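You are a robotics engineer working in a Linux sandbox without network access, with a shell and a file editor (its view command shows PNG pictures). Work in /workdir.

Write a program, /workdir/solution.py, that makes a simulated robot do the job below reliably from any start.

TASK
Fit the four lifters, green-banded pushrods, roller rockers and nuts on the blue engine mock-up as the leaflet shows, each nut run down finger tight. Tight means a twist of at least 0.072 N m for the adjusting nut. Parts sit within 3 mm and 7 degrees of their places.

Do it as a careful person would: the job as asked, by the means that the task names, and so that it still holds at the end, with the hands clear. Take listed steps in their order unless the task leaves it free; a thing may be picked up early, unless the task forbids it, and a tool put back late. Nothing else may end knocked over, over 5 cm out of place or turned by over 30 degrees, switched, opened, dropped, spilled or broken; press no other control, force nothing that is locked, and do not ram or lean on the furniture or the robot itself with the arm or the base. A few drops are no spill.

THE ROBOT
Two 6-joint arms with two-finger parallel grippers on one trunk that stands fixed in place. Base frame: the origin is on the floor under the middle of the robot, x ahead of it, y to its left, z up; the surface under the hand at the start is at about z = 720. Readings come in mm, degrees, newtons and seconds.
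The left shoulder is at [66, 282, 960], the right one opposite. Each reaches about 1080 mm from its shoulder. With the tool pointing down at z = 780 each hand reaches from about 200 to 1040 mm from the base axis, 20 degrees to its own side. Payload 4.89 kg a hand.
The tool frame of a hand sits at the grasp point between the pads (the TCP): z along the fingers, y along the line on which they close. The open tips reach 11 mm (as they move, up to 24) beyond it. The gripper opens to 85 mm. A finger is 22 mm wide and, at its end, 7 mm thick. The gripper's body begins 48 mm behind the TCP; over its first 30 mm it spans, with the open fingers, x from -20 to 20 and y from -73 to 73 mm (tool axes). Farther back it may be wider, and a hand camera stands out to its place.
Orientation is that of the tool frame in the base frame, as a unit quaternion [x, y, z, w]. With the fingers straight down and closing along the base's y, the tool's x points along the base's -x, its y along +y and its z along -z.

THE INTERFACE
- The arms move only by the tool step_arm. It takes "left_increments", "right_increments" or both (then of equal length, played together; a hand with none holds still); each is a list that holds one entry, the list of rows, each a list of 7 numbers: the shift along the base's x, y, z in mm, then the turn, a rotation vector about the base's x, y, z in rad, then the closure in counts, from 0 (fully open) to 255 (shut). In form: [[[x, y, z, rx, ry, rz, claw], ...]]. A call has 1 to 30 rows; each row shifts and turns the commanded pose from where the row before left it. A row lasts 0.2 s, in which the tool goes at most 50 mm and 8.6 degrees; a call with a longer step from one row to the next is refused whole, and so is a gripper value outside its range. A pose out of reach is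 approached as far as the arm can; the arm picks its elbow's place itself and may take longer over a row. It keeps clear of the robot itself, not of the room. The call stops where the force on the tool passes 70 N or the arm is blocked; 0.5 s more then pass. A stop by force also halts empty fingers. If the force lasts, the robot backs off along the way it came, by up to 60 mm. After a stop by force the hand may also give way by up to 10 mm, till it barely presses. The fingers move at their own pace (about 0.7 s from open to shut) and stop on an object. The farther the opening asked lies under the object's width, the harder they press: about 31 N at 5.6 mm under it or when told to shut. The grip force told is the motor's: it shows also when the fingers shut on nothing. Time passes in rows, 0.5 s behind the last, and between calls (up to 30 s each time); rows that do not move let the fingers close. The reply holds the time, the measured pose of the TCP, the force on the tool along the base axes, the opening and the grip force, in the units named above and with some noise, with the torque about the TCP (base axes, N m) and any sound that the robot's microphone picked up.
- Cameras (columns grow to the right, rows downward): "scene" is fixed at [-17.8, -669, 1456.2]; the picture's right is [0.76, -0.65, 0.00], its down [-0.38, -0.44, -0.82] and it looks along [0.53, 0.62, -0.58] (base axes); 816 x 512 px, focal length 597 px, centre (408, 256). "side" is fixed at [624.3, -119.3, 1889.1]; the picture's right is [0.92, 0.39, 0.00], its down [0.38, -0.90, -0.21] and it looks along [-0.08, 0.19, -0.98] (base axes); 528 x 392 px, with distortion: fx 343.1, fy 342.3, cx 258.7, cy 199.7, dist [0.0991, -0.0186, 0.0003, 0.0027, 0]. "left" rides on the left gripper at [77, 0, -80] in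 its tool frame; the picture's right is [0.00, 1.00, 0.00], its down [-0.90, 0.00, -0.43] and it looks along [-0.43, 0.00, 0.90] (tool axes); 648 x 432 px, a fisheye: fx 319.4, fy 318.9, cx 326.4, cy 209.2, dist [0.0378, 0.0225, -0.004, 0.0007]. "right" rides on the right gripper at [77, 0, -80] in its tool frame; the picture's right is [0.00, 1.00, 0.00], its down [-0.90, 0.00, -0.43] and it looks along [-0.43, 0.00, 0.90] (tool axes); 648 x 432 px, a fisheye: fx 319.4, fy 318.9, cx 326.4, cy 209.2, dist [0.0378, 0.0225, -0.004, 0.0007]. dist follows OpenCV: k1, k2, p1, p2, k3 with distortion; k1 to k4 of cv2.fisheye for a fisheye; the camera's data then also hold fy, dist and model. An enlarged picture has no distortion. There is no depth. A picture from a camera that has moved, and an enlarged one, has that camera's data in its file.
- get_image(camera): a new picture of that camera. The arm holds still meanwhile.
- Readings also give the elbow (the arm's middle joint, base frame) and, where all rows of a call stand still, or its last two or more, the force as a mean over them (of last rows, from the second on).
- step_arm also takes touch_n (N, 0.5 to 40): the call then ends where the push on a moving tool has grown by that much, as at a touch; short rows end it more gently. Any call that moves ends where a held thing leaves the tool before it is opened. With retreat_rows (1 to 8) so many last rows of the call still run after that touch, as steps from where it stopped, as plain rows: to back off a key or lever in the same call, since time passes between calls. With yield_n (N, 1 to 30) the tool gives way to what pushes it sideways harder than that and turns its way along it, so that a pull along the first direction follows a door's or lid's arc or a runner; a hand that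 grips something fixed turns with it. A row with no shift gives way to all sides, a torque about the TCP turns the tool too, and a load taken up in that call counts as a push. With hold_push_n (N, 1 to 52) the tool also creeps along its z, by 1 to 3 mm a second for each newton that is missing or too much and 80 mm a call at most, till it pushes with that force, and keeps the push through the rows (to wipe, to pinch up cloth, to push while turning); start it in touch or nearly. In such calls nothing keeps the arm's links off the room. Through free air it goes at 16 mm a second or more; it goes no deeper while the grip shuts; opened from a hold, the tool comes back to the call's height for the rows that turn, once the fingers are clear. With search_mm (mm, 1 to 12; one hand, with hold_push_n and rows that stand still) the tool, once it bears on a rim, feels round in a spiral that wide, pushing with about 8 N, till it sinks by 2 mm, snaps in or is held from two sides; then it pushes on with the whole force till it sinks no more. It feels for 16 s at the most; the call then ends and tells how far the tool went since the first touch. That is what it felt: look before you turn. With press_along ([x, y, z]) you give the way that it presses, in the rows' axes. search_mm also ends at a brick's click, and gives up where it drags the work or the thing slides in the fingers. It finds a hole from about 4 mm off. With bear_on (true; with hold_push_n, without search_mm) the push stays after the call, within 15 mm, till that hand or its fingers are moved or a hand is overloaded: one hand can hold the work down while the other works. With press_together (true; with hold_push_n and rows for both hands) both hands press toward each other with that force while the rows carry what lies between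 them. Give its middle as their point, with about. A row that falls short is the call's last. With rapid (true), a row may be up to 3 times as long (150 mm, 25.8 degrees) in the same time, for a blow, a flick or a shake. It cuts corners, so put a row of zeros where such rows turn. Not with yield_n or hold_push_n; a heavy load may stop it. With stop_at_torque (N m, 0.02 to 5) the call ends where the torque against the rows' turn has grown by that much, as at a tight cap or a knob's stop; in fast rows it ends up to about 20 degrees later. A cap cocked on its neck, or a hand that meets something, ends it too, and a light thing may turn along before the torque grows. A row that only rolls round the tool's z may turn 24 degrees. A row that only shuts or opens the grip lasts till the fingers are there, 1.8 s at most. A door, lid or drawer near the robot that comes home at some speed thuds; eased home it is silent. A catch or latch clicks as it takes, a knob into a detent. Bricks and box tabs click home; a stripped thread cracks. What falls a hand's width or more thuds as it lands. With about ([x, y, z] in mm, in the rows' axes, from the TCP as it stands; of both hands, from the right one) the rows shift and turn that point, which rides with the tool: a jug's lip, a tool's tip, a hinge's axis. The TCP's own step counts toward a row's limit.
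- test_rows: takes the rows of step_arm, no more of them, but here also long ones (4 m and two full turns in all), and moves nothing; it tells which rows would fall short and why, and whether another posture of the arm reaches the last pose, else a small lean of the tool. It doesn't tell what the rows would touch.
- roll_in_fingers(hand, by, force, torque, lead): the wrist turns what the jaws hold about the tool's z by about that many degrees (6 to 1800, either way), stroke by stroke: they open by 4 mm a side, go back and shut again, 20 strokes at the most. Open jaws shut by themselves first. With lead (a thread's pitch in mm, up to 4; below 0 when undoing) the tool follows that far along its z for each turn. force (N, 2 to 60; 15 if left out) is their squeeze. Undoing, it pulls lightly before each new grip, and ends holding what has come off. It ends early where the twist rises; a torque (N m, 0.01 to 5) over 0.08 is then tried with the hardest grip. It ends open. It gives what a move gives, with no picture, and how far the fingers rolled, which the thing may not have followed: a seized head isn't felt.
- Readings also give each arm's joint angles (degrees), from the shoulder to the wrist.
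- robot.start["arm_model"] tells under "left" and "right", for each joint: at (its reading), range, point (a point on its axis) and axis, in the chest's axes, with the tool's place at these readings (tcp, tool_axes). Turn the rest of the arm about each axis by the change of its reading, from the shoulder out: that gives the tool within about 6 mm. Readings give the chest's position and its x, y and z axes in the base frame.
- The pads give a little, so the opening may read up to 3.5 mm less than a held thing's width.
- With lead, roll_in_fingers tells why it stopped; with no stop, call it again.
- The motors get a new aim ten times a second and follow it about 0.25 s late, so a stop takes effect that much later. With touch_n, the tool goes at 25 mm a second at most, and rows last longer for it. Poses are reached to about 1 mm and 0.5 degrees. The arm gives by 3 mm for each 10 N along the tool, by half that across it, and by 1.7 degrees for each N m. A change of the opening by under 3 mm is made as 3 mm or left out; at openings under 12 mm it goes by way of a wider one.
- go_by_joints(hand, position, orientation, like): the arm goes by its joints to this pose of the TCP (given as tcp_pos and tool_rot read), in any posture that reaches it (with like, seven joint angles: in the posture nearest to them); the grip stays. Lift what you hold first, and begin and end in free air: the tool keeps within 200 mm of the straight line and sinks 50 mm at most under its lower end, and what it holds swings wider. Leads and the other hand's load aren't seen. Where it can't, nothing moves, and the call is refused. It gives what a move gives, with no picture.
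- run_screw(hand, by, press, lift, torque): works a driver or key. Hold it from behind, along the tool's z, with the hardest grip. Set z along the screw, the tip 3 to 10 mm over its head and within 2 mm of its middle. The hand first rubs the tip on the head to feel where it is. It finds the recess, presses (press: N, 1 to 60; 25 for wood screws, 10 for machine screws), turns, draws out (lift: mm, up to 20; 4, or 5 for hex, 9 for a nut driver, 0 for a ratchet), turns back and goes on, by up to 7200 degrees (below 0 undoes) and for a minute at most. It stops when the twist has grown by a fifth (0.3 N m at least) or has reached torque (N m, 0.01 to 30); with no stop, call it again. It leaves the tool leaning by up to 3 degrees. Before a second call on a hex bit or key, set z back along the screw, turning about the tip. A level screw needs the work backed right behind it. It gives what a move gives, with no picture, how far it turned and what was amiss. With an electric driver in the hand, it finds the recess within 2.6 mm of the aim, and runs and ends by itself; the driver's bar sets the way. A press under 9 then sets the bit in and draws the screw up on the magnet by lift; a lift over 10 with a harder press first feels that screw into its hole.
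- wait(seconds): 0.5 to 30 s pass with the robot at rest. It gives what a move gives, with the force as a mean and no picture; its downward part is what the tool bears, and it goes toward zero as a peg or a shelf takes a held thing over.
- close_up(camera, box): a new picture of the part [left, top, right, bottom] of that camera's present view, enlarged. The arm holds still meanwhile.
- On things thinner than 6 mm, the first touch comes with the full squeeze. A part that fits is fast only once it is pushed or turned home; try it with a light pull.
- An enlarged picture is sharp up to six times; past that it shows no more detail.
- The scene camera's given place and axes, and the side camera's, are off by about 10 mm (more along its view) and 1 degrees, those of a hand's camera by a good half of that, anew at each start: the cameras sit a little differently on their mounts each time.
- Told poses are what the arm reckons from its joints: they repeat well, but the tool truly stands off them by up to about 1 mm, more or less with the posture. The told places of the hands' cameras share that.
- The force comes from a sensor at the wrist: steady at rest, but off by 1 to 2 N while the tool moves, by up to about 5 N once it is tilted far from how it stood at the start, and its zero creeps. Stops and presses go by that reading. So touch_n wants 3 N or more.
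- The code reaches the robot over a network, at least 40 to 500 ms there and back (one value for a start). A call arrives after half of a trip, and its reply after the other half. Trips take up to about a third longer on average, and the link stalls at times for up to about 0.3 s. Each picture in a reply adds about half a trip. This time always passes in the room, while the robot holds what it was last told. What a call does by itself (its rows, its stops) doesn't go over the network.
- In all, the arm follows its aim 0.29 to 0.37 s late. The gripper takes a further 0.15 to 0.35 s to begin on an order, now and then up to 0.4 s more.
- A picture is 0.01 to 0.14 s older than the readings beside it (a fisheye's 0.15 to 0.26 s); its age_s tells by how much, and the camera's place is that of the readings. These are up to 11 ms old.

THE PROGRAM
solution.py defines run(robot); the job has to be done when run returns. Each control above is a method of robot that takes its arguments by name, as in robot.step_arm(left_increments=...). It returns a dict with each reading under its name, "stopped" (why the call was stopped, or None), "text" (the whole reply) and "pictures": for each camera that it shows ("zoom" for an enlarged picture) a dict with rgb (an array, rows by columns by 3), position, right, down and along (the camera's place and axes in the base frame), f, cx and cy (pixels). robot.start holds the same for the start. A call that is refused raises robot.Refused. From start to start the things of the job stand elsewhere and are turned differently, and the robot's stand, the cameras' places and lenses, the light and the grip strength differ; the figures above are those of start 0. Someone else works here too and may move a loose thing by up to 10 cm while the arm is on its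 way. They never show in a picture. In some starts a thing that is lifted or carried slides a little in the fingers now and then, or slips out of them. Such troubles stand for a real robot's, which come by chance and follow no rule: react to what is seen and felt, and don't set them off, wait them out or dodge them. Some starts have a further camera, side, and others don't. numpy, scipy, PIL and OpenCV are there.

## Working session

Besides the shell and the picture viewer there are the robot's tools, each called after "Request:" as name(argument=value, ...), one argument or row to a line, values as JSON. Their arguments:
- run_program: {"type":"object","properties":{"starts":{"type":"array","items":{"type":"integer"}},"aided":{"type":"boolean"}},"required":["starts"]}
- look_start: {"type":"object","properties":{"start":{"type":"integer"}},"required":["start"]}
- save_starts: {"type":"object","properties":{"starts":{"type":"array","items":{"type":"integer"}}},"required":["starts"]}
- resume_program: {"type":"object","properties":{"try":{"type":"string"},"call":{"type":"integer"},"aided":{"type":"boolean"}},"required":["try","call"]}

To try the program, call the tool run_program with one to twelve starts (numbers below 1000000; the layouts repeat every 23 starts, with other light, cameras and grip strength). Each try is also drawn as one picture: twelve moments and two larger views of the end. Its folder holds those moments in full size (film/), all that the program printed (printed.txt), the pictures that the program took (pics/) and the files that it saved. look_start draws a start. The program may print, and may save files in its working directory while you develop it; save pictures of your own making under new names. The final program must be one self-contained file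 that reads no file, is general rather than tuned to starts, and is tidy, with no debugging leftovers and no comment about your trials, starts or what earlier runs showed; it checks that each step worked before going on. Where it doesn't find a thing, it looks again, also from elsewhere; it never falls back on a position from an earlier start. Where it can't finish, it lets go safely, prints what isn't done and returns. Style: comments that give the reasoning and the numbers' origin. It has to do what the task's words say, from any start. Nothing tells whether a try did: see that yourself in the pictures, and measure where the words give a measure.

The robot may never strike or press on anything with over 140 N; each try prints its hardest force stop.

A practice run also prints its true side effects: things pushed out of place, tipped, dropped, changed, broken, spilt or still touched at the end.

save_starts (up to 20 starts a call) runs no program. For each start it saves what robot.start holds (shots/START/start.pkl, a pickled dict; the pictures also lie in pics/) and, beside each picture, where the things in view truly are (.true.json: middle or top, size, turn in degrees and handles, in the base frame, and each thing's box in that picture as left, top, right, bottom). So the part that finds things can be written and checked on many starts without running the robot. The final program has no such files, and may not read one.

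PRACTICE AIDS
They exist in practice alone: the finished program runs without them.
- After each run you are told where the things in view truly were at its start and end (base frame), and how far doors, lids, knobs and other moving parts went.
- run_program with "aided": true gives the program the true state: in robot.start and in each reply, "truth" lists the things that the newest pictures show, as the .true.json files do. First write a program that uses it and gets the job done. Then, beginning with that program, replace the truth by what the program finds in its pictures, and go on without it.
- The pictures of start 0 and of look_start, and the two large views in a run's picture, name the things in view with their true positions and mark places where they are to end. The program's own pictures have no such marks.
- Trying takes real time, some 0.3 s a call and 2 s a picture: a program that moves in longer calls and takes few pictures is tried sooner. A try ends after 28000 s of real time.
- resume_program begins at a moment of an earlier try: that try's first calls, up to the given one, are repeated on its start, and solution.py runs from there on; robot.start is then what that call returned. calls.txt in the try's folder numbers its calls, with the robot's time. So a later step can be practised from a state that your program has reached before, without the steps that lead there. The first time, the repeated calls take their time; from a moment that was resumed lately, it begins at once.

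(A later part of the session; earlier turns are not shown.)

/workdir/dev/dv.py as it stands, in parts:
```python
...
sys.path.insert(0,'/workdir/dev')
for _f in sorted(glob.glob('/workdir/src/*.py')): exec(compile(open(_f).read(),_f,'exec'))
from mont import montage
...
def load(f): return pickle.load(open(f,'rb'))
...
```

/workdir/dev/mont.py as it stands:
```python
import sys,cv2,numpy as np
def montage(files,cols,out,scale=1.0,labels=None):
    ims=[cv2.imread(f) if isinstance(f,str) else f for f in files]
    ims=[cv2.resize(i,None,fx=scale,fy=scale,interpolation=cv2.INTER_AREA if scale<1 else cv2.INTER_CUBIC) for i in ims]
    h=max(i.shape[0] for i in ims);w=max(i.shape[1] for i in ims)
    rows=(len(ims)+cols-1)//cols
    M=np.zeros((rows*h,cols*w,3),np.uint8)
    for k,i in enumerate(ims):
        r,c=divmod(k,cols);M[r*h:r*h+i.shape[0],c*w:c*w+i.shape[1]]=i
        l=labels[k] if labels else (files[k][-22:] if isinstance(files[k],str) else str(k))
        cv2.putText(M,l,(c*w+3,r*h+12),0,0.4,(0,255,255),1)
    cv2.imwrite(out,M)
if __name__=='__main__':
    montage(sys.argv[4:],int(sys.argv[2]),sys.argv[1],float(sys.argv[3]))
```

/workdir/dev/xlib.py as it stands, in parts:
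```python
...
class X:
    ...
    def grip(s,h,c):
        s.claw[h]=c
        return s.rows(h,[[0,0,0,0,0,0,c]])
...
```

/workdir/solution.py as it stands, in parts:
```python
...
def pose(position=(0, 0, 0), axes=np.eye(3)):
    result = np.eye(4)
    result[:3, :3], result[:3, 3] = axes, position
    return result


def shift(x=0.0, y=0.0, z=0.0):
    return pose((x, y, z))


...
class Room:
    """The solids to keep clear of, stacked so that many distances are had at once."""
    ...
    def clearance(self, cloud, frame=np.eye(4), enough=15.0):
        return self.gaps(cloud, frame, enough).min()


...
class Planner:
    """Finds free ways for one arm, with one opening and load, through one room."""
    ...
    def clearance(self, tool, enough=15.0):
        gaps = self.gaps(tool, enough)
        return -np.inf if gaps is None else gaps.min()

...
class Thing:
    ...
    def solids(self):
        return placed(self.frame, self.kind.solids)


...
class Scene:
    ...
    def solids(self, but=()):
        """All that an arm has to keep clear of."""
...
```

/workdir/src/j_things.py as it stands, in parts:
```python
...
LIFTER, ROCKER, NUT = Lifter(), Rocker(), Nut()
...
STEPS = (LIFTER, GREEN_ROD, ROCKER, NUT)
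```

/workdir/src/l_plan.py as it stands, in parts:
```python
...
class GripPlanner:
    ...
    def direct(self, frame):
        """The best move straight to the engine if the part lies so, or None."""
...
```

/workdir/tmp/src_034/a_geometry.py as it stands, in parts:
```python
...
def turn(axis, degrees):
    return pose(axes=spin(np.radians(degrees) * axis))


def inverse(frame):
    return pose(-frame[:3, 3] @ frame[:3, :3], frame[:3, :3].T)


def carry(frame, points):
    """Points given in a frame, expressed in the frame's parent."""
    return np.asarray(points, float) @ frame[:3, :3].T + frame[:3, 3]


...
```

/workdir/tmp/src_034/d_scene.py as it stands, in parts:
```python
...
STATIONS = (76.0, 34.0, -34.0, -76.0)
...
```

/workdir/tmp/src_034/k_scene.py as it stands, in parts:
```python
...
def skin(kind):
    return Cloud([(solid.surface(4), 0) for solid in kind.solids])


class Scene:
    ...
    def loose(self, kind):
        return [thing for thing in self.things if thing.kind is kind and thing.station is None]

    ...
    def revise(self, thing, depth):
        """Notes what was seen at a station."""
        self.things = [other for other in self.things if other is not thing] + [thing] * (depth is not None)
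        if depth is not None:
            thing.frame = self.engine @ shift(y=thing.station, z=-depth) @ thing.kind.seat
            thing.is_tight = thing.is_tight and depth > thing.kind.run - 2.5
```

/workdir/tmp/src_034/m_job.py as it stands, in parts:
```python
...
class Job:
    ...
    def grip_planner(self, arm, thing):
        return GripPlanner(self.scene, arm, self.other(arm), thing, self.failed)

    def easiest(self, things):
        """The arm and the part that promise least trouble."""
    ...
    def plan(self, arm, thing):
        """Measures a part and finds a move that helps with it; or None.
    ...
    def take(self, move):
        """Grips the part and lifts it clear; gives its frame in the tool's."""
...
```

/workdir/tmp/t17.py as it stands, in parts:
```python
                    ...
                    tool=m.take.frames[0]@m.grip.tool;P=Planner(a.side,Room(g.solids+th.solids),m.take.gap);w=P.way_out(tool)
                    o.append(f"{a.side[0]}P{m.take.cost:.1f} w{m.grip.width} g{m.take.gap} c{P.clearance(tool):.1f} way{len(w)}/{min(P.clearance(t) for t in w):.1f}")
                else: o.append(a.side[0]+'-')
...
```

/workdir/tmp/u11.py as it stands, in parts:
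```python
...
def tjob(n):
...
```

Request:
resume_program(
  try="035_start463",
  call=273,
)

```text
start 463: the program ran to its end; ended at 691 s after 4 calls; force stops 0; side effects: vt lifter2 is still touched; picture: runs/040_start463/film.png
truly, at the start (base frame, mm): solid lifter middle [724.0, 256.0, 745.0], turned -28.0 degrees; green-banded pushrod middle [612.0, 374.0, 809.0], turned -90.0 degrees; roller rocker middle [731.0, -68.0, 739.0], turned -30.0 degrees; solid lifter middle [424.0, 390.0, 745.0], turned 90.0 degrees; green-banded pushrod middle [612.0, 278.0, 809.0], turned -90.0 degrees; roller rocker middle [495.0, -346.0, 738.0], turned -70.0 degrees; solid lifter middle [462.0, 233.0, 745.0], turned 102.0 degrees; green-banded pushrod middle [677.0, 374.0, 809.0], turned -90.0 degrees; roller rocker middle [748.0, 27.0, 739.0], turned 34.0 degrees; solid lifter middle [543.0, 408.0, 745.0], turned -138.0 degrees; green-banded pushrod middle [677.0, 326.0, 809.0], turned -90.0 degrees; roller rocker middle [783.0, -132.0, 739.0], turned -158.0 degrees; adjusting nut middle [597.0, -97.0, 732.0], turned 112.0 degrees; adjusting nut middle [413.0, -128.0, 728.0], turned 76.0 degrees; adjusting nut middle [640.0, -110.0, 740.0], turned -61.0 degrees; adjusting nut middle [486.0, -117.0, 740.0], turned -106.0 degrees
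truly, at the end (base frame, mm): solid lifter middle [724.0, 256.0, 745.0], turned -28.0 degrees; green-banded pushrod middle [612.0, 374.0, 809.0], turned -90.0 degrees; roller rocker middle [731.0, -68.0, 739.0], turned -30.0 degrees; solid lifter middle [515.0, 104.0, 791.0], turned -30.0 degrees; green-banded pushrod middle [612.0, 278.0, 809.0], turned -90.0 degrees; roller rocker middle [495.0, -346.0, 738.0], turned -70.0 degrees; solid lifter middle [515.0, -6.0, 805.0], turned -34.0 degrees; green-banded pushrod middle [677.0, 374.0, 809.0], turned -90.0 degrees; roller rocker middle [748.0, 27.0, 739.0], turned 34.0 degrees; solid lifter middle [515.0, 146.0, 791.0], turned -64.0 degrees; green-banded pushrod middle [677.0, 326.0, 809.0], turned -90.0 degrees; roller rocker middle [783.0, -132.0, 739.0], turned -158.0 degrees; adjusting nut middle [597.0, -97.0, 732.0], turned 112.0 degrees; adjusting nut middle [413.0, -128.0, 728.0], turned 76.0 degrees; adjusting nut middle [640.0, -110.0, 740.0], turned -61.0 degrees; adjusting nut middle [486.0, -117.0, 740.0], turned -106.0 degrees
The robot warns: the right forearm leant on something, up to 52 N.
T the right arm had to back off
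[505.  -23.  827.2] [505.  -23.  827.2]
[505.1 -23.  827.2] [('hardest press of base, trunk or arm so far', '51 N')]
```

```bash
cd /workdir && cat src/*.py > solution.py; cat > tmp/w10.py <<'EOF'
__name__='x';exec(open('tmp/u11.py').read())
j=tjob(3);sc=j.scene
s=load('runs/037_start463/state.pkl');T=pose(s['right_tcp_pos'],Rotation.from_quat(s['right_tool_rot']).as_matrix())
P=Planner('right',Room(sc.solids()),22);print([round(P.clearance(shift(z=dz)@T),1) for dz in (0,-20,-29)])
EOF
python -W ignore tmp/w10.py; while pgrep -f "tmp/u1[1].py" >/dev/null; do sleep 15; done; cat tmp/o1.txt tmp/o2.txt
```

```text
[np.float64(10.0), np.float64(-3.5), np.float64(-11.5)]
Still running in the background as job /tmp/bash_jobs.1000/a9e910b93f4f (pid 5494).
```

```bash
cd /workdir && sleep 570; cat tmp/o1.txt tmp/o2.txt | wc -l
```

```text
11
```

```bash
cd /workdir && sleep 570; cat tmp/o1.txt tmp/o2.txt | wc -l
```

```text
15
```

```bash
cd /workdir && for i in $(seq 56); do [ $(cat tmp/o1.txt tmp/o2.txt | wc -l) -ge 23 ] && break; sleep 10; done; cat tmp/o1.txt tmp/o2.txt | sed -E 's/\[[-0-9,]*\]//g'
```

```text
3 D D D RD | D D D D | D -P0.0D -P0.7D ------X| D D D P0.4D | 
9 D D RD P1.5D | D D D D | P0.0D P0.2RD P0.4D -P2.4D | D D D --P3.5D | 
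2 D D D RD | D D D D | D D D P0.8D | D D ----P5.7D --P5.4D | 
4 D D D D | D D D D | D D D RD | D D D D | 
5 D D D D | D D D D | D D RD RD | D d RD P2.7D | 
6 D D D D | D D D D | D D D P0.2RD | D D RD RD | 
7 D D D --R!-P0.3D | D D D D | D P0.1RRRP0.1D RR-P0.1D RR-R-R-R-R-R-X| D D RD P1.2D | 
8 D D D RD | D D D D | RD RRR-RD RR-P0.1D RRR-R-R-R-R-R-X| D D -P3.5D D | 
10 D D D RD | D D D D | D D P0.0D P0.5RD | D D D D | 
11 D D D D | D D D D | D D D -P0.0D | D D RD RD | 
0 D D D RD | D D D D | D P0.0D P0.0D P0.1D | D D D RD | 
14 D D D D | D D D D | D D D D | D D RD P1.1D | 
15 D D D D | D D D D | D RD RD RD | D D RD RD | 
16 D D D D | D D D D | D D RD P0.0D | D D D RD | 
17 D D D D | D D D D | D D P0.0D P0.1D | D RD RD P1.7D | 
18 D D D P0.3RD | D D D D | D D P0.8RD P1.1D | D D D D | 
19 D D D D | D D D D | D D D D | D D RD RD | 
20 D D D RD | D D D D | D RD RD P0.0D | D RD RD --P5.0D | 
21 D D D RD | D D D D | RD P0.4D P0.0D P0.0D | D D D RD | 
22 D D D RD | D D D D | D D D P0.0D | D D RD RD | 
12 D D RD P0.1D | D D D D | D D RRRD P0.0D | D RD P0.9D P0.6D | 
13 D D D --R!D | D D D D | D D D P0.0D | D D D RD | 
```

```bash
cd /workdir && pkill -f "tmp/u1[1].py"; sed -i "s#glob.glob('/workdir/src/\*.py')#glob.glob(os.environ.get('SRC','/workdir/src')+'/*.py')#" dev/dv.py; cat > tmp/w14.py <<'EOF'
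__name__='x';exec(open('tmp/u11.py').read())
for arg in sys.argv[1:]:
    n=int(arg[1:]);K={'l':LIFTER,'r':ROCKER,'n':NUT}[arg[0]]
    j=tjob(n);sc=j.scene;o='';j.examine=lambda *a:0;idle=0
    for k in STEPS[:STEPS.index(K)]:
        for x,y in zip(sc.loose(k),STATIONS): x.station=y;sc.revise(x,k.run)
    while sc.loose(K):
        a,t=j.easiest(sc.loose(K));idle+=1
        if idle==1: o+=f'{carry(inverse(sc.engine),t.middle).round().astype(int).tolist()[:2]}'.replace(' ','')
        if idle>5: o+='X ';sc.things.remove(t);idle=0;continue
        for k in range(4):
            m=j.plan(a,t)
            if not m: o+="-";break
            if m.station is not None: o+='D ';t.station=m.station;sc.revise(t,0);idle=0;j.setbacks.clear();break
            F=m.put.frames[0]
            o+=(f'P{m.take.cost:.1f}' if m.grip.slack>9 else 'R')+f'{a.side[0]}{tuple(carry(inverse(sc.engine),F[:3,3]).round().astype(int).tolist()[:2])}'.replace(' ','')
            if m.thing is not t: o+='!'
            elif K is ROCKER and m.grip.slack<9 and abs(F[2,1])<.5 and F[2,2]>-.3:
                pitch=np.degrees(np.arctan2(-F[2,0],F[2,2]));low=carry(F,skin(K).points)[:,2].min()
                F=F@turn(Y,(45 if pitch>0 else -33)-pitch);F[2,3]+=low-carry(F,skin(K).points)[:,2].min()
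            m.thing.frame=F;a,_=j.easiest([t])
    print(arg,o,flush=True)
EOF
export OMP_NUM_THREADS=1; SRC=tmp/src_034 timeout 570 python -W ignore tmp/w14.py r3 r7 r8 n2 > tmp/o1.txt 2>&1 & timeout 570 python -W ignore tmp/w14.py r3 r7 r8 n2 > tmp/o2.txt 2>&1; wait; cat tmp/o1.txt; echo; cat tmp/o2.txt
```

```text
r3 [215,-202]D [-73,-416]-P0.0r(-53,-265)D [-73,-416]-P0.6l(200,360)D [-73,-416]-----X 
r7 [165,-325]D [65,-160]P0.1r(-54,-264)Rr(-54,-264)D [168,-70]P0.1r(-54,-264)D [162,-13]P0.1r(-54,-264)D 
r8 [-107,-418]Rr(140,-380)D [-48,-379]Rr(140,-380)Rr(140,-380)Rr(140,-380)-Rr(-60,-265)D [138,-387]Rr(140,-380)Rr(140,-380)-P0.1r(-60,-265)D [138,-387]Rr(70,-390)Rr(70,-390)Rr(70,-390)-Rr(70,-390)-Rr(70,-390)-Rr(70,-390)-Rr(70,-390)-X 
n2 [184,-269]D [100,-363]D [114,-167]----P4.5r(170,-360)D [91,-140]Rr(170,-360)D 

r3 [215,-202]D [-73,-416]-P0.0r(47,-255)D [-73,-416]-P0.6l(200,360)D [-73,-416]-----X 
r7 [165,-325]D [65,-160]P0.1r(100,-370)Rr(180,-290)Rr(100,-370)Rr(100,-370)P0.1r(190,-360)D [102,-377]Rr(100,-370)Rr(100,-370)-P0.1r(190,-360)D [102,-377]Rr(100,-370)Rr(100,-370)-Rr(100,-370)-Rr(100,-370)-Rr(100,-370)-Rr(100,-370)-X 
r8 [-107,-418]Rr(140,-380)D [-48,-379]Rr(160,-260)Rr(160,-260)Rr(160,-260)-Rr(140,-380)D [162,-253]Rr(160,-260)Rr(160,-260)-P0.1r(140,-380)D [162,-253]Rr(70,-390)Rr(70,-390)Rr(70,-390)-Rr(70,-390)-Rr(70,-390)-Rr(70,-390)-Rr(70,-390)-X 
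n2 [184,-269]D [100,-363]D [114,-167]----P3.5r(170,-360)D [91,-140]--P4.4r(170,-360)D 
```

```bash
cd /workdir && sed -n '/^class Rocker/,/def guesses/p' src/j_things.py | sed -n '14,50p'; cat > tmp/w15.py <<'EOF'
s=open('tmp/w14.py').read().replace("            m.thing.frame=F;","            print(o[-22:],'grip',m.grip.width,six(m.grip.tool).round(),'from z',(inverse(sc.engine)@m.thing.frame)[2,:3].round(2),'put',m.put.frames[0][2,:3].round(2),'rest',F[2,:3].round(2),round(F[2,3]-m.put.frames[0][2,3]),bool(j.grip_planner(a,t).direct(m.put.frames[0])),flush=True);m.thing.frame=F;").replace('idle>5','idle>2')
exec(s)
EOF
export OMP_NUM_THREADS=1; timeout 570 python -W ignore tmp/w15.py r7 > tmp/o1.txt 2>&1 & timeout 570 python -W ignore tmp/w15.py r8 > tmp/o2.txt 2>&1; wait; cat tmp/o1.txt; echo; cat tmp/o2.txt
```

```text
                  *[creases(ring(9, 12.8 * side, 10)[:, [0, 2, 1]], ring(1, 0, 10)[:, [1, 2, 0]] * (1, 1, -1),
                            side * Y, 0 * Y) for side in (1, -1)], channels=gilding)
    seat = shift(z=253.6)
    way, entry = [shift(z=z) for z in (253.6, 253.6, 280, 304)], 39
    # Set on its boss a little nose down, it rolls on until the roller bears too.
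    rests = [shift(z=15.7 + abs(roll) / 5) @ turn(X, roll) @ turn(Y, 18) for roll in (0, 12, -12)]
    rests += [shift(z=13) @ turn(X, roll) for roll in (90, -90)]
    # One that lies on its back can't be turned that far at once. It is stood on its tail or its
    # roller, leaning so that it tips onto the boss.
    rests += [shift(z=z) @ turn(Y, pitch) for pitch, z in ((-33, 16.5), (-55, 26.5), (85, 36.5))]
    # It is fitted by the pivot's caps. One on its side is taken by its ends, or by back and boss.
    grips = [Grip(turn(Y, tilt) @ turn(Z, way) @ DOWN @ shift(z=depth - fingertip(26)), 26,
                  abs(tilt + 30) / 30 + (way == 0) + 3 / depth, abs(tilt) <= 105)
             for tilt in range(-180, 180, 15) for way in (180, 0) for depth in (6, 2)]
    grips += [Grip(shift(*at) @ turn(Y, slope) @ turn(X, tilt) @ turn(Z, way) @ DOWN @ shift(z=5 - fingertip(width)),
                   width, 3, False)
              for at, slope, width in (((2, 0, 12.8), -12.7, 73.7), ((-1.4, 0, 3.5), 69, 39))
              for tilt in range(-180, 180, 10) for way in (90, -90)]
    # How it may lie round its middle: on the boss, nose or tail down; on either side; on its back.
    ways = [turn(Z, yaw) @ way @ shift(-2.3, 0, -7.3) for yaw in range(0, 360, 20) for way in
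            (turn(Y, 45), turn(Y, 20), turn(Y, -25), turn(X, 80), turn(X, -80), turn(Y, 200))]

    def fit(self, views, frames, screens):
        """Fits once, and then tries every way to lie round the middle so found.

        A mirrored pose can match half of the outline. So while the fit is middling, the ways are
        tried again, scattered by about 5 mm and 15 degrees, as for one that is propped on something.
        """
        frame, score = self.shape.fit(views, frames, screens, reach=9)
        for scatter in (0, 1, 1, 1, 1):
            others = [pose(carry(frame, self.middle) + RANDOM.normal(0, 5 * scatter, 3),
                           spin(RANDOM.normal(0, 0.25 * scatter, 3))) @ way for way in self.ways]
            fitted = self.shape.fit(views, [shift(z=z) @ frame for z in (-8, -4, 0, 4, 8)] + others, screens, reach=5)
            frame, score = max((frame, score), fitted, key=lambda pair: pair[1])
            if not 0.15 < score < 0.6:
                break
        return frame, score
5,-160]P0.1r(100,-370) grip 48 [ -3. -16.  11. -51.  90.  90.] from z [ 0.07 -0.98  0.2 ] put [ 0.07 -0.98  0.2 ] rest [ 0.07 -0.98  0.2 ] 0 False
(100,-370)Rr(180,-290) grip 39 [ -1. -18.   4. -21. 116. 116.] from z [ 0.07 -0.98  0.2 ] put [ 0. -1.  0.] rest [ 0. -1.  0.] 0 False
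(180,-290)Rr(100,-370) grip 39 [ -1. -18.   4. -21. 116. 116.] from z [ 0. -1.  0.] put [ 0. -1.  0.] rest [ 0. -1.  0.] 0 False
(100,-370)Rr(100,-370) grip 39 [ -1. -18.   4. -21. 116. 116.] from z [ 0. -1.  0.] put [ 0. -1.  0.] rest [ 0. -1.  0.] 0 False
0,-370)P0.2r(190,-360) grip 28 [-13.   1.  13. 143.   1.  98.] from z [-0.71  0.01  0.7 ] put [-0.71  0.01  0.7 ] rest [-0.71  0.01  0.7 ] 0 True
[102,-377]Rr(100,-370) grip 39 [ -1. -18.   4. -21. 116. 116.] from z [ 0. -1.  0.] put [ 0. -1.  0.] rest [ 0. -1.  0.] 0 False
(100,-370)Rr(100,-370) grip 39 [ -1. -18.   4. -21. 116. 116.] from z [ 0. -1.  0.] put [ 0. -1.  0.] rest [ 0. -1.  0.] 0 False
,-370)-P0.1r(190,-360) grip 24 [-11.   0.  17.   0. 123.  -0.] from z [-0.71  0.    0.71] put [-0.71  0.    0.71] rest [-0.71  0.    0.71] 0 True
[102,-377]Rr(100,-370) grip 39 [ -1. -18.   4. -21. 116. 116.] from z [ 0. -1.  0.] put [ 0. -1.  0.] rest [ 0. -1.  0.] 0 False
(100,-370)Rr(100,-370) grip 39 [ -1. -18.   4. -21. 116. 116.] from z [ 0. -1.  0.] put [ 0. -1.  0.] rest [ 0. -1.  0.] 0 False
100,-370)-Rr(100,-370) grip 39 [ -1. -18.   4. -21. 116. 116.] from z [ 0. -1.  0.] put [ 0. -1.  0.] rest [ 0. -1.  0.] 0 False
r7 [165,-325]D [65,-160]P0.1r(100,-370)Rr(180,-290)Rr(100,-370)Rr(100,-370)P0.2r(190,-360)D [102,-377]Rr(100,-370)Rr(100,-370)-P0.1r(190,-360)D [102,-377]Rr(100,-370)Rr(100,-370)-Rr(100,-370)-X 

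-107,-418]Rr(140,-380) grip 73.7 [  1.  -8.  19. -99.  89.  33.] from z [-0.02 -1.    0.02] put [-0.31  0.    0.95] rest [-0.71  0.    0.71] 0 True
[-48,-379]Rr(160,-260) grip 39 [ -1.  18.   4.  89. -16.  16.] from z [0. 1. 0.] put [0. 1. 0.] rest [0. 1. 0.] 0 False
(160,-260)Rr(160,-260) grip 39 [ -1.  18.   4.  89. -16.  16.] from z [0. 1. 0.] put [0. 1. 0.] rest [0. 1. 0.] 0 False
(160,-260)Rr(160,-260) grip 39 [ -1.  18.   4.  89. -16.  16.] from z [0. 1. 0.] put [0. 1. 0.] rest [0. 1. 0.] 0 False
160,-260)-Rr(140,-380) grip 73.7 [   1.   -8.   19.  -95. -106.  -58.] from z [-0.1  -0.97  0.23] put [-0.31  0.    0.95] rest [-0.71  0.    0.71] 0 True
[162,-253]Rr(160,-260) grip 39 [ -1.  18.   4.  89. -16.  16.] from z [0. 1. 0.] put [0. 1. 0.] rest [0. 1. 0.] 0 False
(160,-260)Rr(160,-260) grip 39 [ -1.  18.   4.  89. -16.  16.] from z [0. 1. 0.] put [0. 1. 0.] rest [0. 1. 0.] 0 False
,-260)-P0.2r(140,-380) grip 66 [ -7.   2.  20. -86. 118. -55.] from z [-0.69 -0.    0.72] put [-0.69 -0.    0.72] rest [-0.69 -0.    0.72] 0 True
 [162,-253]Rr(70,-390) grip 39 [ -1.  18.   4.  89. -16.  16.] from z [0. 1. 0.] put [0. 1. 0.] rest [0. 1. 0.] 0 False
Rr(70,-390)Rr(70,-390) grip 39 [ -1.  18.   4.  89. -16.  16.] from z [0. 1. 0.] put [0. 1. 0.] rest [0. 1. 0.] 0 False
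Rr(70,-390)Rr(70,-390) grip 39 [ -1.  18.   4.  89. -16.  16.] from z [0. 1. 0.] put [0. 1. 0.] rest [0. 1. 0.] 0 False
r(70,-390)-Rr(70,-390) grip 39 [ -1.  18.   4.  89. -16.  16.] from z [0. 1. 0.] put [0. 1. 0.] rest [0. 1. 0.] 0 False
r8 [-107,-418]Rr(140,-380)D [-48,-379]Rr(160,-260)Rr(160,-260)Rr(160,-260)-Rr(140,-380)D [162,-253]Rr(160,-260)Rr(160,-260)-P0.2r(140,-380)D [162,-253]Rr(70,-390)Rr(70,-390)Rr(70,-390)-Rr(70,-390)-X 
```

```bash
cd /workdir && wc -l src/*.py && cat src/l_plan.py
```

```text
   176 src/a_geometry.py
    58 src/b_view.py
    99 src/c_body.py
    39 src/d_scene.py
   340 src/e_arm.py
   248 src/h_edges.py
    81 src/i_engine.py
   263 src/j_things.py
   209 src/k_scene.py
   246 src/l_plan.py
   473 src/m_job.py
  2232 total


# ------------------------------------------------------------------------------ choosing a grip

# Where the hand takes or leaves a part: the part's frames from there out to free air, the opening
# of the empty hand and its shift out to free air, a mark for how tight it all is, and how the part
# lies while the fingers are open.
Berth = namedtuple("Berth", "frames gap away cost lies")
# A part's move by one arm; without a station it is only set down in a better place.
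Move = namedtuple("Move", "arm thing grip take put station cost")


class GripPlanner:
    """Finds how one arm can take one part and put it somewhere, while the other arm rests."""

    TIGHT, ROOMY = 1.2, 12.0  # the least clearance allowed, and that beyond which more is no gain

    def __init__(self, scene, arm, other, thing, failed):
        self.scene, self.arm, self.thing, self.kind = scene, arm, thing, thing.kind
        self.solids = scene.solids([thing]) + arm_solids(other.side, posture(other.side, other.rest))
        self.room, self.fittings = Room(self.solids), {}
        self.failed = failed  # tool poses at which something went wrong

    def repeats(self, tool):
        """How often something has gone wrong at about this pose."""
        return sum(norm((tool - failed)[:3, 3]) < 12 and turned(tool, failed) < 20 for failed in self.failed)

    def strain(self, grip, frame):
        """A mark for a hand that leans far, closes at a slant or is stretched out; None if it can't."""
        tool = frame @ grip.tool
        angles = posture(self.arm.side, tool, 4) if tool[2, 2] < 0.1 else None
        if angles is None:
            return None
        reserve = np.minimum(angles - JOINT_LOW, JOINT_HIGH - angles)
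        cramp = max(0, 50 - angles[2]) / 12 + max(0, 15 - reserve.min()) / 8
        return (angle(tool[:3, 2], -Z) / 55) ** 3 + 8 * tool[2, 1] ** 2 + cramp + 4 * self.repeats(tool)

    def berth(self, grip, frames):
        """How the hand can hold the part along these frames and leave it at the first; or None."""
        strain = self.strain(grip, frames[0])
        if strain is None:
            return None

        def tightness(gap, tools):  # infinite where the hand does not fit
            planner, cost = Planner(self.arm.side, self.room, gap), 0.0
            for tool in tools:
                clearance = planner.clearance(tool, self.ROOMY)
                if clearance < self.TIGHT or posture(self.arm.side, tool, 2) is None:
                    return np.inf
                cost += 8 / clearance / len(tools)
            return cost

        tool, options = frames[0] @ grip.tool, []
        # The fingers stand 2.5 to 6.5 mm off the part: more forgives errors, less fits between things.
        gaps = list(itertools.takewhile(lambda gap: tightness(gap, [tool]) < np.inf,
                                        (min(grip.width + extra, 85) for extra in (5, 8, 13))))
        carried = tightness(grip.width, [frame @ grip.tool for frame in frames]) if gaps else np.inf
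        if carried == np.inf:
            return None
        # The open fingers can leave in any direction across the line on which they close.
        back, up = -tool[:3, 2], unit(Z - tool[2, 1] * tool[:3, 1])
        itself = Room(placed(frames[0], self.kind.solids))
        for gap, way in itertools.product(gaps, [back, up] if angle(back, up) > 15 else [back]):
            tools = [shift(*far * way) @ tool for far in (0, 10, 25, 48)]
            spare = [itself.clearance(hand_cloud(gap, ()), tool, 8) for tool in tools]
            if min(spare) > 2:
                cost = strain + carried + tightness(gap, tools) + 8 / min(spare)
                options.append(Berth(frames, gap, 48 * way, cost, frames[0]) if cost < np.inf else None)
        return cheapest(options)

    def lifts(self, frame):
        """The shifts by which the part itself comes free: straight up, or else at a slant."""
        room = Room(self.scene.solids(self.scene.holders(self.thing)))
        start = min(0, room.clearance(skin(self.kind), frame))
        ways = [Z, *unit(ring(0.6, 1, 8)), *unit(ring(2, 1, 8))] if self.kind.is_steady else [Z]
        free = [[shift(*far * way) for far in (0, 12, 25, 45)] for way in ways if all(
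            room.clearance(skin(self.kind), shift(*far * way) @ frame) > least
            for far, least in ((6, start - 1), (12, start - 1), (25, start - 0.5), (45, 0)))]
        return free[:1] if free and free[0][1][2, 3] == 12 else free[:3]

    def takes(self, frame, grips):
        """The grips in reach on a part that lies so, with its frame turned to suit: best first."""
        if len(self.kind.turns) > 1 and abs(frame[2, 2]) < 0.99:
            frame = aimed(frame[:3, 3], frame[:3, 2], Z)  # so that one turn closes level
        options = [(self.strain(grip, frame @ way), grip, frame @ way) for way in self.kind.turns
                   for grip in grips if (frame @ way @ grip.tool)[2, 2] < -0.3]
        return sorted(((strain + grip.cost, grip, turned_frame) for strain, grip, turned_frame in options
                       if strain is not None), key=lambda option: option[0])

    def fitting(self, grip):
        """The berth at the first open station that has one for this grip, and that station."""
        if id(grip) not in self.fittings:
            for y in self.scene.open_stations(self.kind):
                way = [self.arm.engine @ shift(y=y) @ frame for frame in self.kind.way]
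                put = cheapest(self.berth(grip, [frame @ about for frame in way])
                               for about in self.kind.turns[:24])
                self.fittings[id(grip)] = put, y
                if put:
                    break
        return self.fittings[id(grip)]

    def direct(self, frame):
        """The best move straight to the engine if the part lies so, or None."""
        lifts, moves = self.lifts(frame), []
        for _, grip, start in self.takes(frame, [grip for grip in self.kind.grips if grip.final]):
            if id(grip) in self.fittings and not self.fitting(grip)[0]:
                continue
            take = cheapest(self.berth(grip, [step @ start for step in lift]) for lift in lifts)
            put, station = self.fitting(grip) if take else (None, None)
            if put:
                moves.append(Move(self.arm, self.thing, grip, take, put, station, grip.cost + take.cost + put.cost))
                if len(moves) == 40:
                    break
        moves.sort(key=lambda move: move.cost)
        return next((move for move in moves[:9:3] if self.is_open(move.grip, move.take)), None)

    def spots(self):
        """A few roomy places to set a part down, on the bench or on one of the engine's boards."""
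        points = [carry(self.scene.engine, lattice(np.arange(-110, 220, 10), np.arange(-420, 420, 10), [0]))]
        points += [carry(board.frame, lattice(np.arange(-90, 91, 10), np.arange(-30, 31, 10), board.kind.middle[2:]))
                   for board in self.scene.loose(PEG_BOARD)]
        points += [carry(board.frame, lattice([-5], [-25, 0, 25], [30])) for board in self.scene.loose(STAND)]
        points = np.vstack(points)
        # A ball 70 mm across has to fit there, and the room at the hand's height counts as well.
        around = (points[:, None] + np.vstack([ring(36, 4, 12), ring(20, 4, 8), [4 * Z]])).reshape(-1, 3)
        points = points[self.room.distances(around).min(0).reshape(len(points), -1).min(1) > 3]
        roominess = sum(np.minimum(self.room.distances(points + z * Z).min(0) / z, 1) for z in (40, 80, 160))
        # Within 200 mm of the bench's edge, a part that slipped might roll off it. Over 700 mm
        # from the shoulder, the hand can't lean all ways.
        edge = np.maximum(30 - carry(inverse(self.scene.engine), points)[:, 0], 0)
        far = np.maximum(norm((points - mirrored(self.arm.side, pose(ARM_BASE))[:3, 3])[:, :2]) - 700, 0)
        spots = []
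        for point in points[np.argsort((edge / 130) ** 2 + far / 400 - roominess)]:
            if len(spots) < 8 and all(norm(point - spot) > 70 for spot in spots):
                if posture(self.arm.side, pose(point) @ DOWN) is not None:
                    spots.append(point)
        return spots

    def is_open(self, grip, take):
        """Whether the empty hand can get to a berth, and the full one away from it."""
        side, load = self.arm.side, placed(inverse(grip.tool), self.kind.solids)
        empty = Planner(side, Room(self.solids + placed(take.lies, self.kind.solids)), take.gap)
        return (empty.way_out(shift(*take.away) @ take.frames[0] @ grip.tool)
                and Planner(side, self.room, grip.width, load).way_out(take.frames[-1] @ grip.tool))

    def pinches(self):
        """Makeshift grips, with their berths, on a part that no proper grip reaches: best first.

        The hand may come at any turn, lean, and stand off to one side: the closing fingers turn
        the part and push it to their middle. The roomiest of many random poses are refined.
        """
        thing = self.thing
        room, points = Room(self.solids + thing.solids), carry(thing.frame, skin(self.kind).points)
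        is_tall = self.kind is not ROCKER and abs(thing.frame[2, 2]) > 0.8
        anchor = points[points[:, 2] > points[:, 2].max() - 20].mean(0) if is_tall else thing.middle
        narrowest = self.kind.grips[0].width

        def tool_at(x):
            yaw, slant, tilt, across, aside, depth = x
            tool = pose(anchor) @ turn(Z, yaw) @ turn(X, slant) @ turn(Y, tilt) @ DOWN
            return tool @ shift(across, aside, depth - fingertip(25))

        def span(tool):  # of the part between the pads
            local = carry(inverse(tool), points)
            ys = local[(np.abs(local[:, 0]) < 11) & (local[:, 2] < fingertip(25)), 1]
            return ys.min(), ys.max()

        def spares(x, gap):  # the room round each piece of the hand, while it is open and as it shuts
            tool = tool_at(x)
            opened = Planner(self.arm.side, room, gap).gaps(tool, 8, is_bold=True)
            if opened is None:
                return None
            for cloud in (hand_cloud(narrowest, ()), hand_cloud((gap + narrowest) // 2, ())):
                closing = self.room.gaps(cloud, tool, 8) + cloud.radii[cloud.starts]
                opened[:len(closing)] = np.minimum(opened[:len(closing)], closing)
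            return opened

        def drawbacks(x, gap):  # how far it is from a square grip 9 mm deep with 7 mm of room all round
            result, gaps = np.full(40, 0.0), spares(x, gap)
            result[:5] = (x[1:] - (0, 0, 0, 0, 9)) / (14, 120, 7, 14, 5)
            if gaps is None:
                return result + 99
            result[-len(gaps):] = np.maximum(7 - gaps, 0) ** 2 / 12
            return result

        def limits(gap):
            aside = 1 if is_tall else min(18, (gap - narrowest) / 2)
            return np.array([(-360, -20, -75, -8, -aside, 2), (720, 20, 75, 8, aside, 12)])

        starts, found = {}, []
        for gap in narrowest + RANDOM.choice([6, 10, 18, 32, 46][:2 if is_tall else 5], 1500):
            x = RANDOM.uniform(*limits(gap)) * (1 / 3, 1, 1, 1, 0.5, 0.3) + (120, 0, 0, 0, 0, 2)
            mark, sort = norm(drawbacks(x, gap)), (x[0] // 30, round(x[2] / 50))
            if mark < starts.get(sort, [np.inf])[0]:
                starts[sort] = mark, x, gap
        for _, x, gap in sorted(starts.values(), key=lambda start: start[0])[:16]:
            best = least_squares(drawbacks, x, bounds=limits(gap), args=[gap], max_nfev=30, xtol=1e-4)
            if drawbacks(best.x, gap)[0] < 50 and spares(best.x, gap).min() > self.TIGHT:
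                tool = tool_at(best.x)
                frame = shift(*-np.mean(span(tool)) * tool[:3, 1]) @ thing.frame
                found.append((Grip(inverse(frame) @ tool, round(np.ptp(span(tool))), 15, False, 85),
                              Berth([frame, shift(z=3) @ frame], gap, 0 * Z, best.cost + 4 * self.repeats(tool),
                                    thing.frame)))
        return sorted(found, key=lambda pinch: pinch[1].cost)

    def set_downs(self, takes, rests):
        """Moves that set the part down on a free spot, from (grip, berth) pairs and ways to rest."""
        for rest, spot in itertools.product(rests, self.spots() if takes else []):
            moves = []
            for yaw, about in itertools.product(range(0, 360, 30), self.kind.turns[:24:12]):
                frame = pose(spot) @ turn(Z, yaw) @ rest @ about
                if self.room.clearance(skin(self.kind), shift(z=6) @ frame) < 4:
                    continue
                puts = ((grip, take, self.berth(grip, [shift(z=z) @ frame for z in (0, 0, 15, 40)]))
                        for grip, take in takes)
                moves += [Move(self.arm, self.thing, grip, take, put, None, grip.cost + take.cost + put.cost)
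                          for grip, take, put in itertools.islice((p for p in puts if p[2]), 1)]
            yield from sorted(moves, key=lambda move: move.cost)[:8]

    def proper_takes(self, frame):
        """The proper grips that reach the part if it lies so, each with its best berth: best first."""
        lifts, takes = self.lifts(frame), {}
        for _, grip, start in self.takes(frame, self.kind.grips):
            take = cheapest(self.berth(grip, [step @ start for step in lift]) for lift in lifts)
            if take and (id(grip) not in takes or take.cost < takes[id(grip)][1].cost):
                takes[id(grip)] = grip, take
        takes = sorted(takes.values(), key=lambda pair: pair[0].cost + pair[1].cost)[:30]
        return takes if any(self.is_open(*take) for take in takes[:3]) else []

    def relays(self, frame):
        """Moves with a proper grip that set the part down, the more useful ways to rest first."""
        moves = self.set_downs(self.proper_takes(frame), self.kind.rests)
        return (move for move in moves if self.is_open(move.grip, move.take))

    def rescue(self, dearest):
        """A move that sets the part down as it lies, but in the open and better turned; or None."""
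        takes = self.proper_takes(self.thing.frame)[:3] or [pinch for pinch in self.pinches()
                                                            if pinch[1].cost < dearest]
        for grip, take in takes:
            axes = pose(axes=take.frames[0][:3, :3])
            rest = shift(z=-carry(axes, skin(self.kind).points)[:, 2].min()) @ axes
            moves = list(itertools.islice(self.set_downs([(grip, take)], [rest]), 12))
            if moves and self.is_open(grip, take):
                return next((move for move in moves if self.direct(move.put.frames[0])
                             or any(self.relays(move.put.frames[0]))), moves[0])
        return None
```

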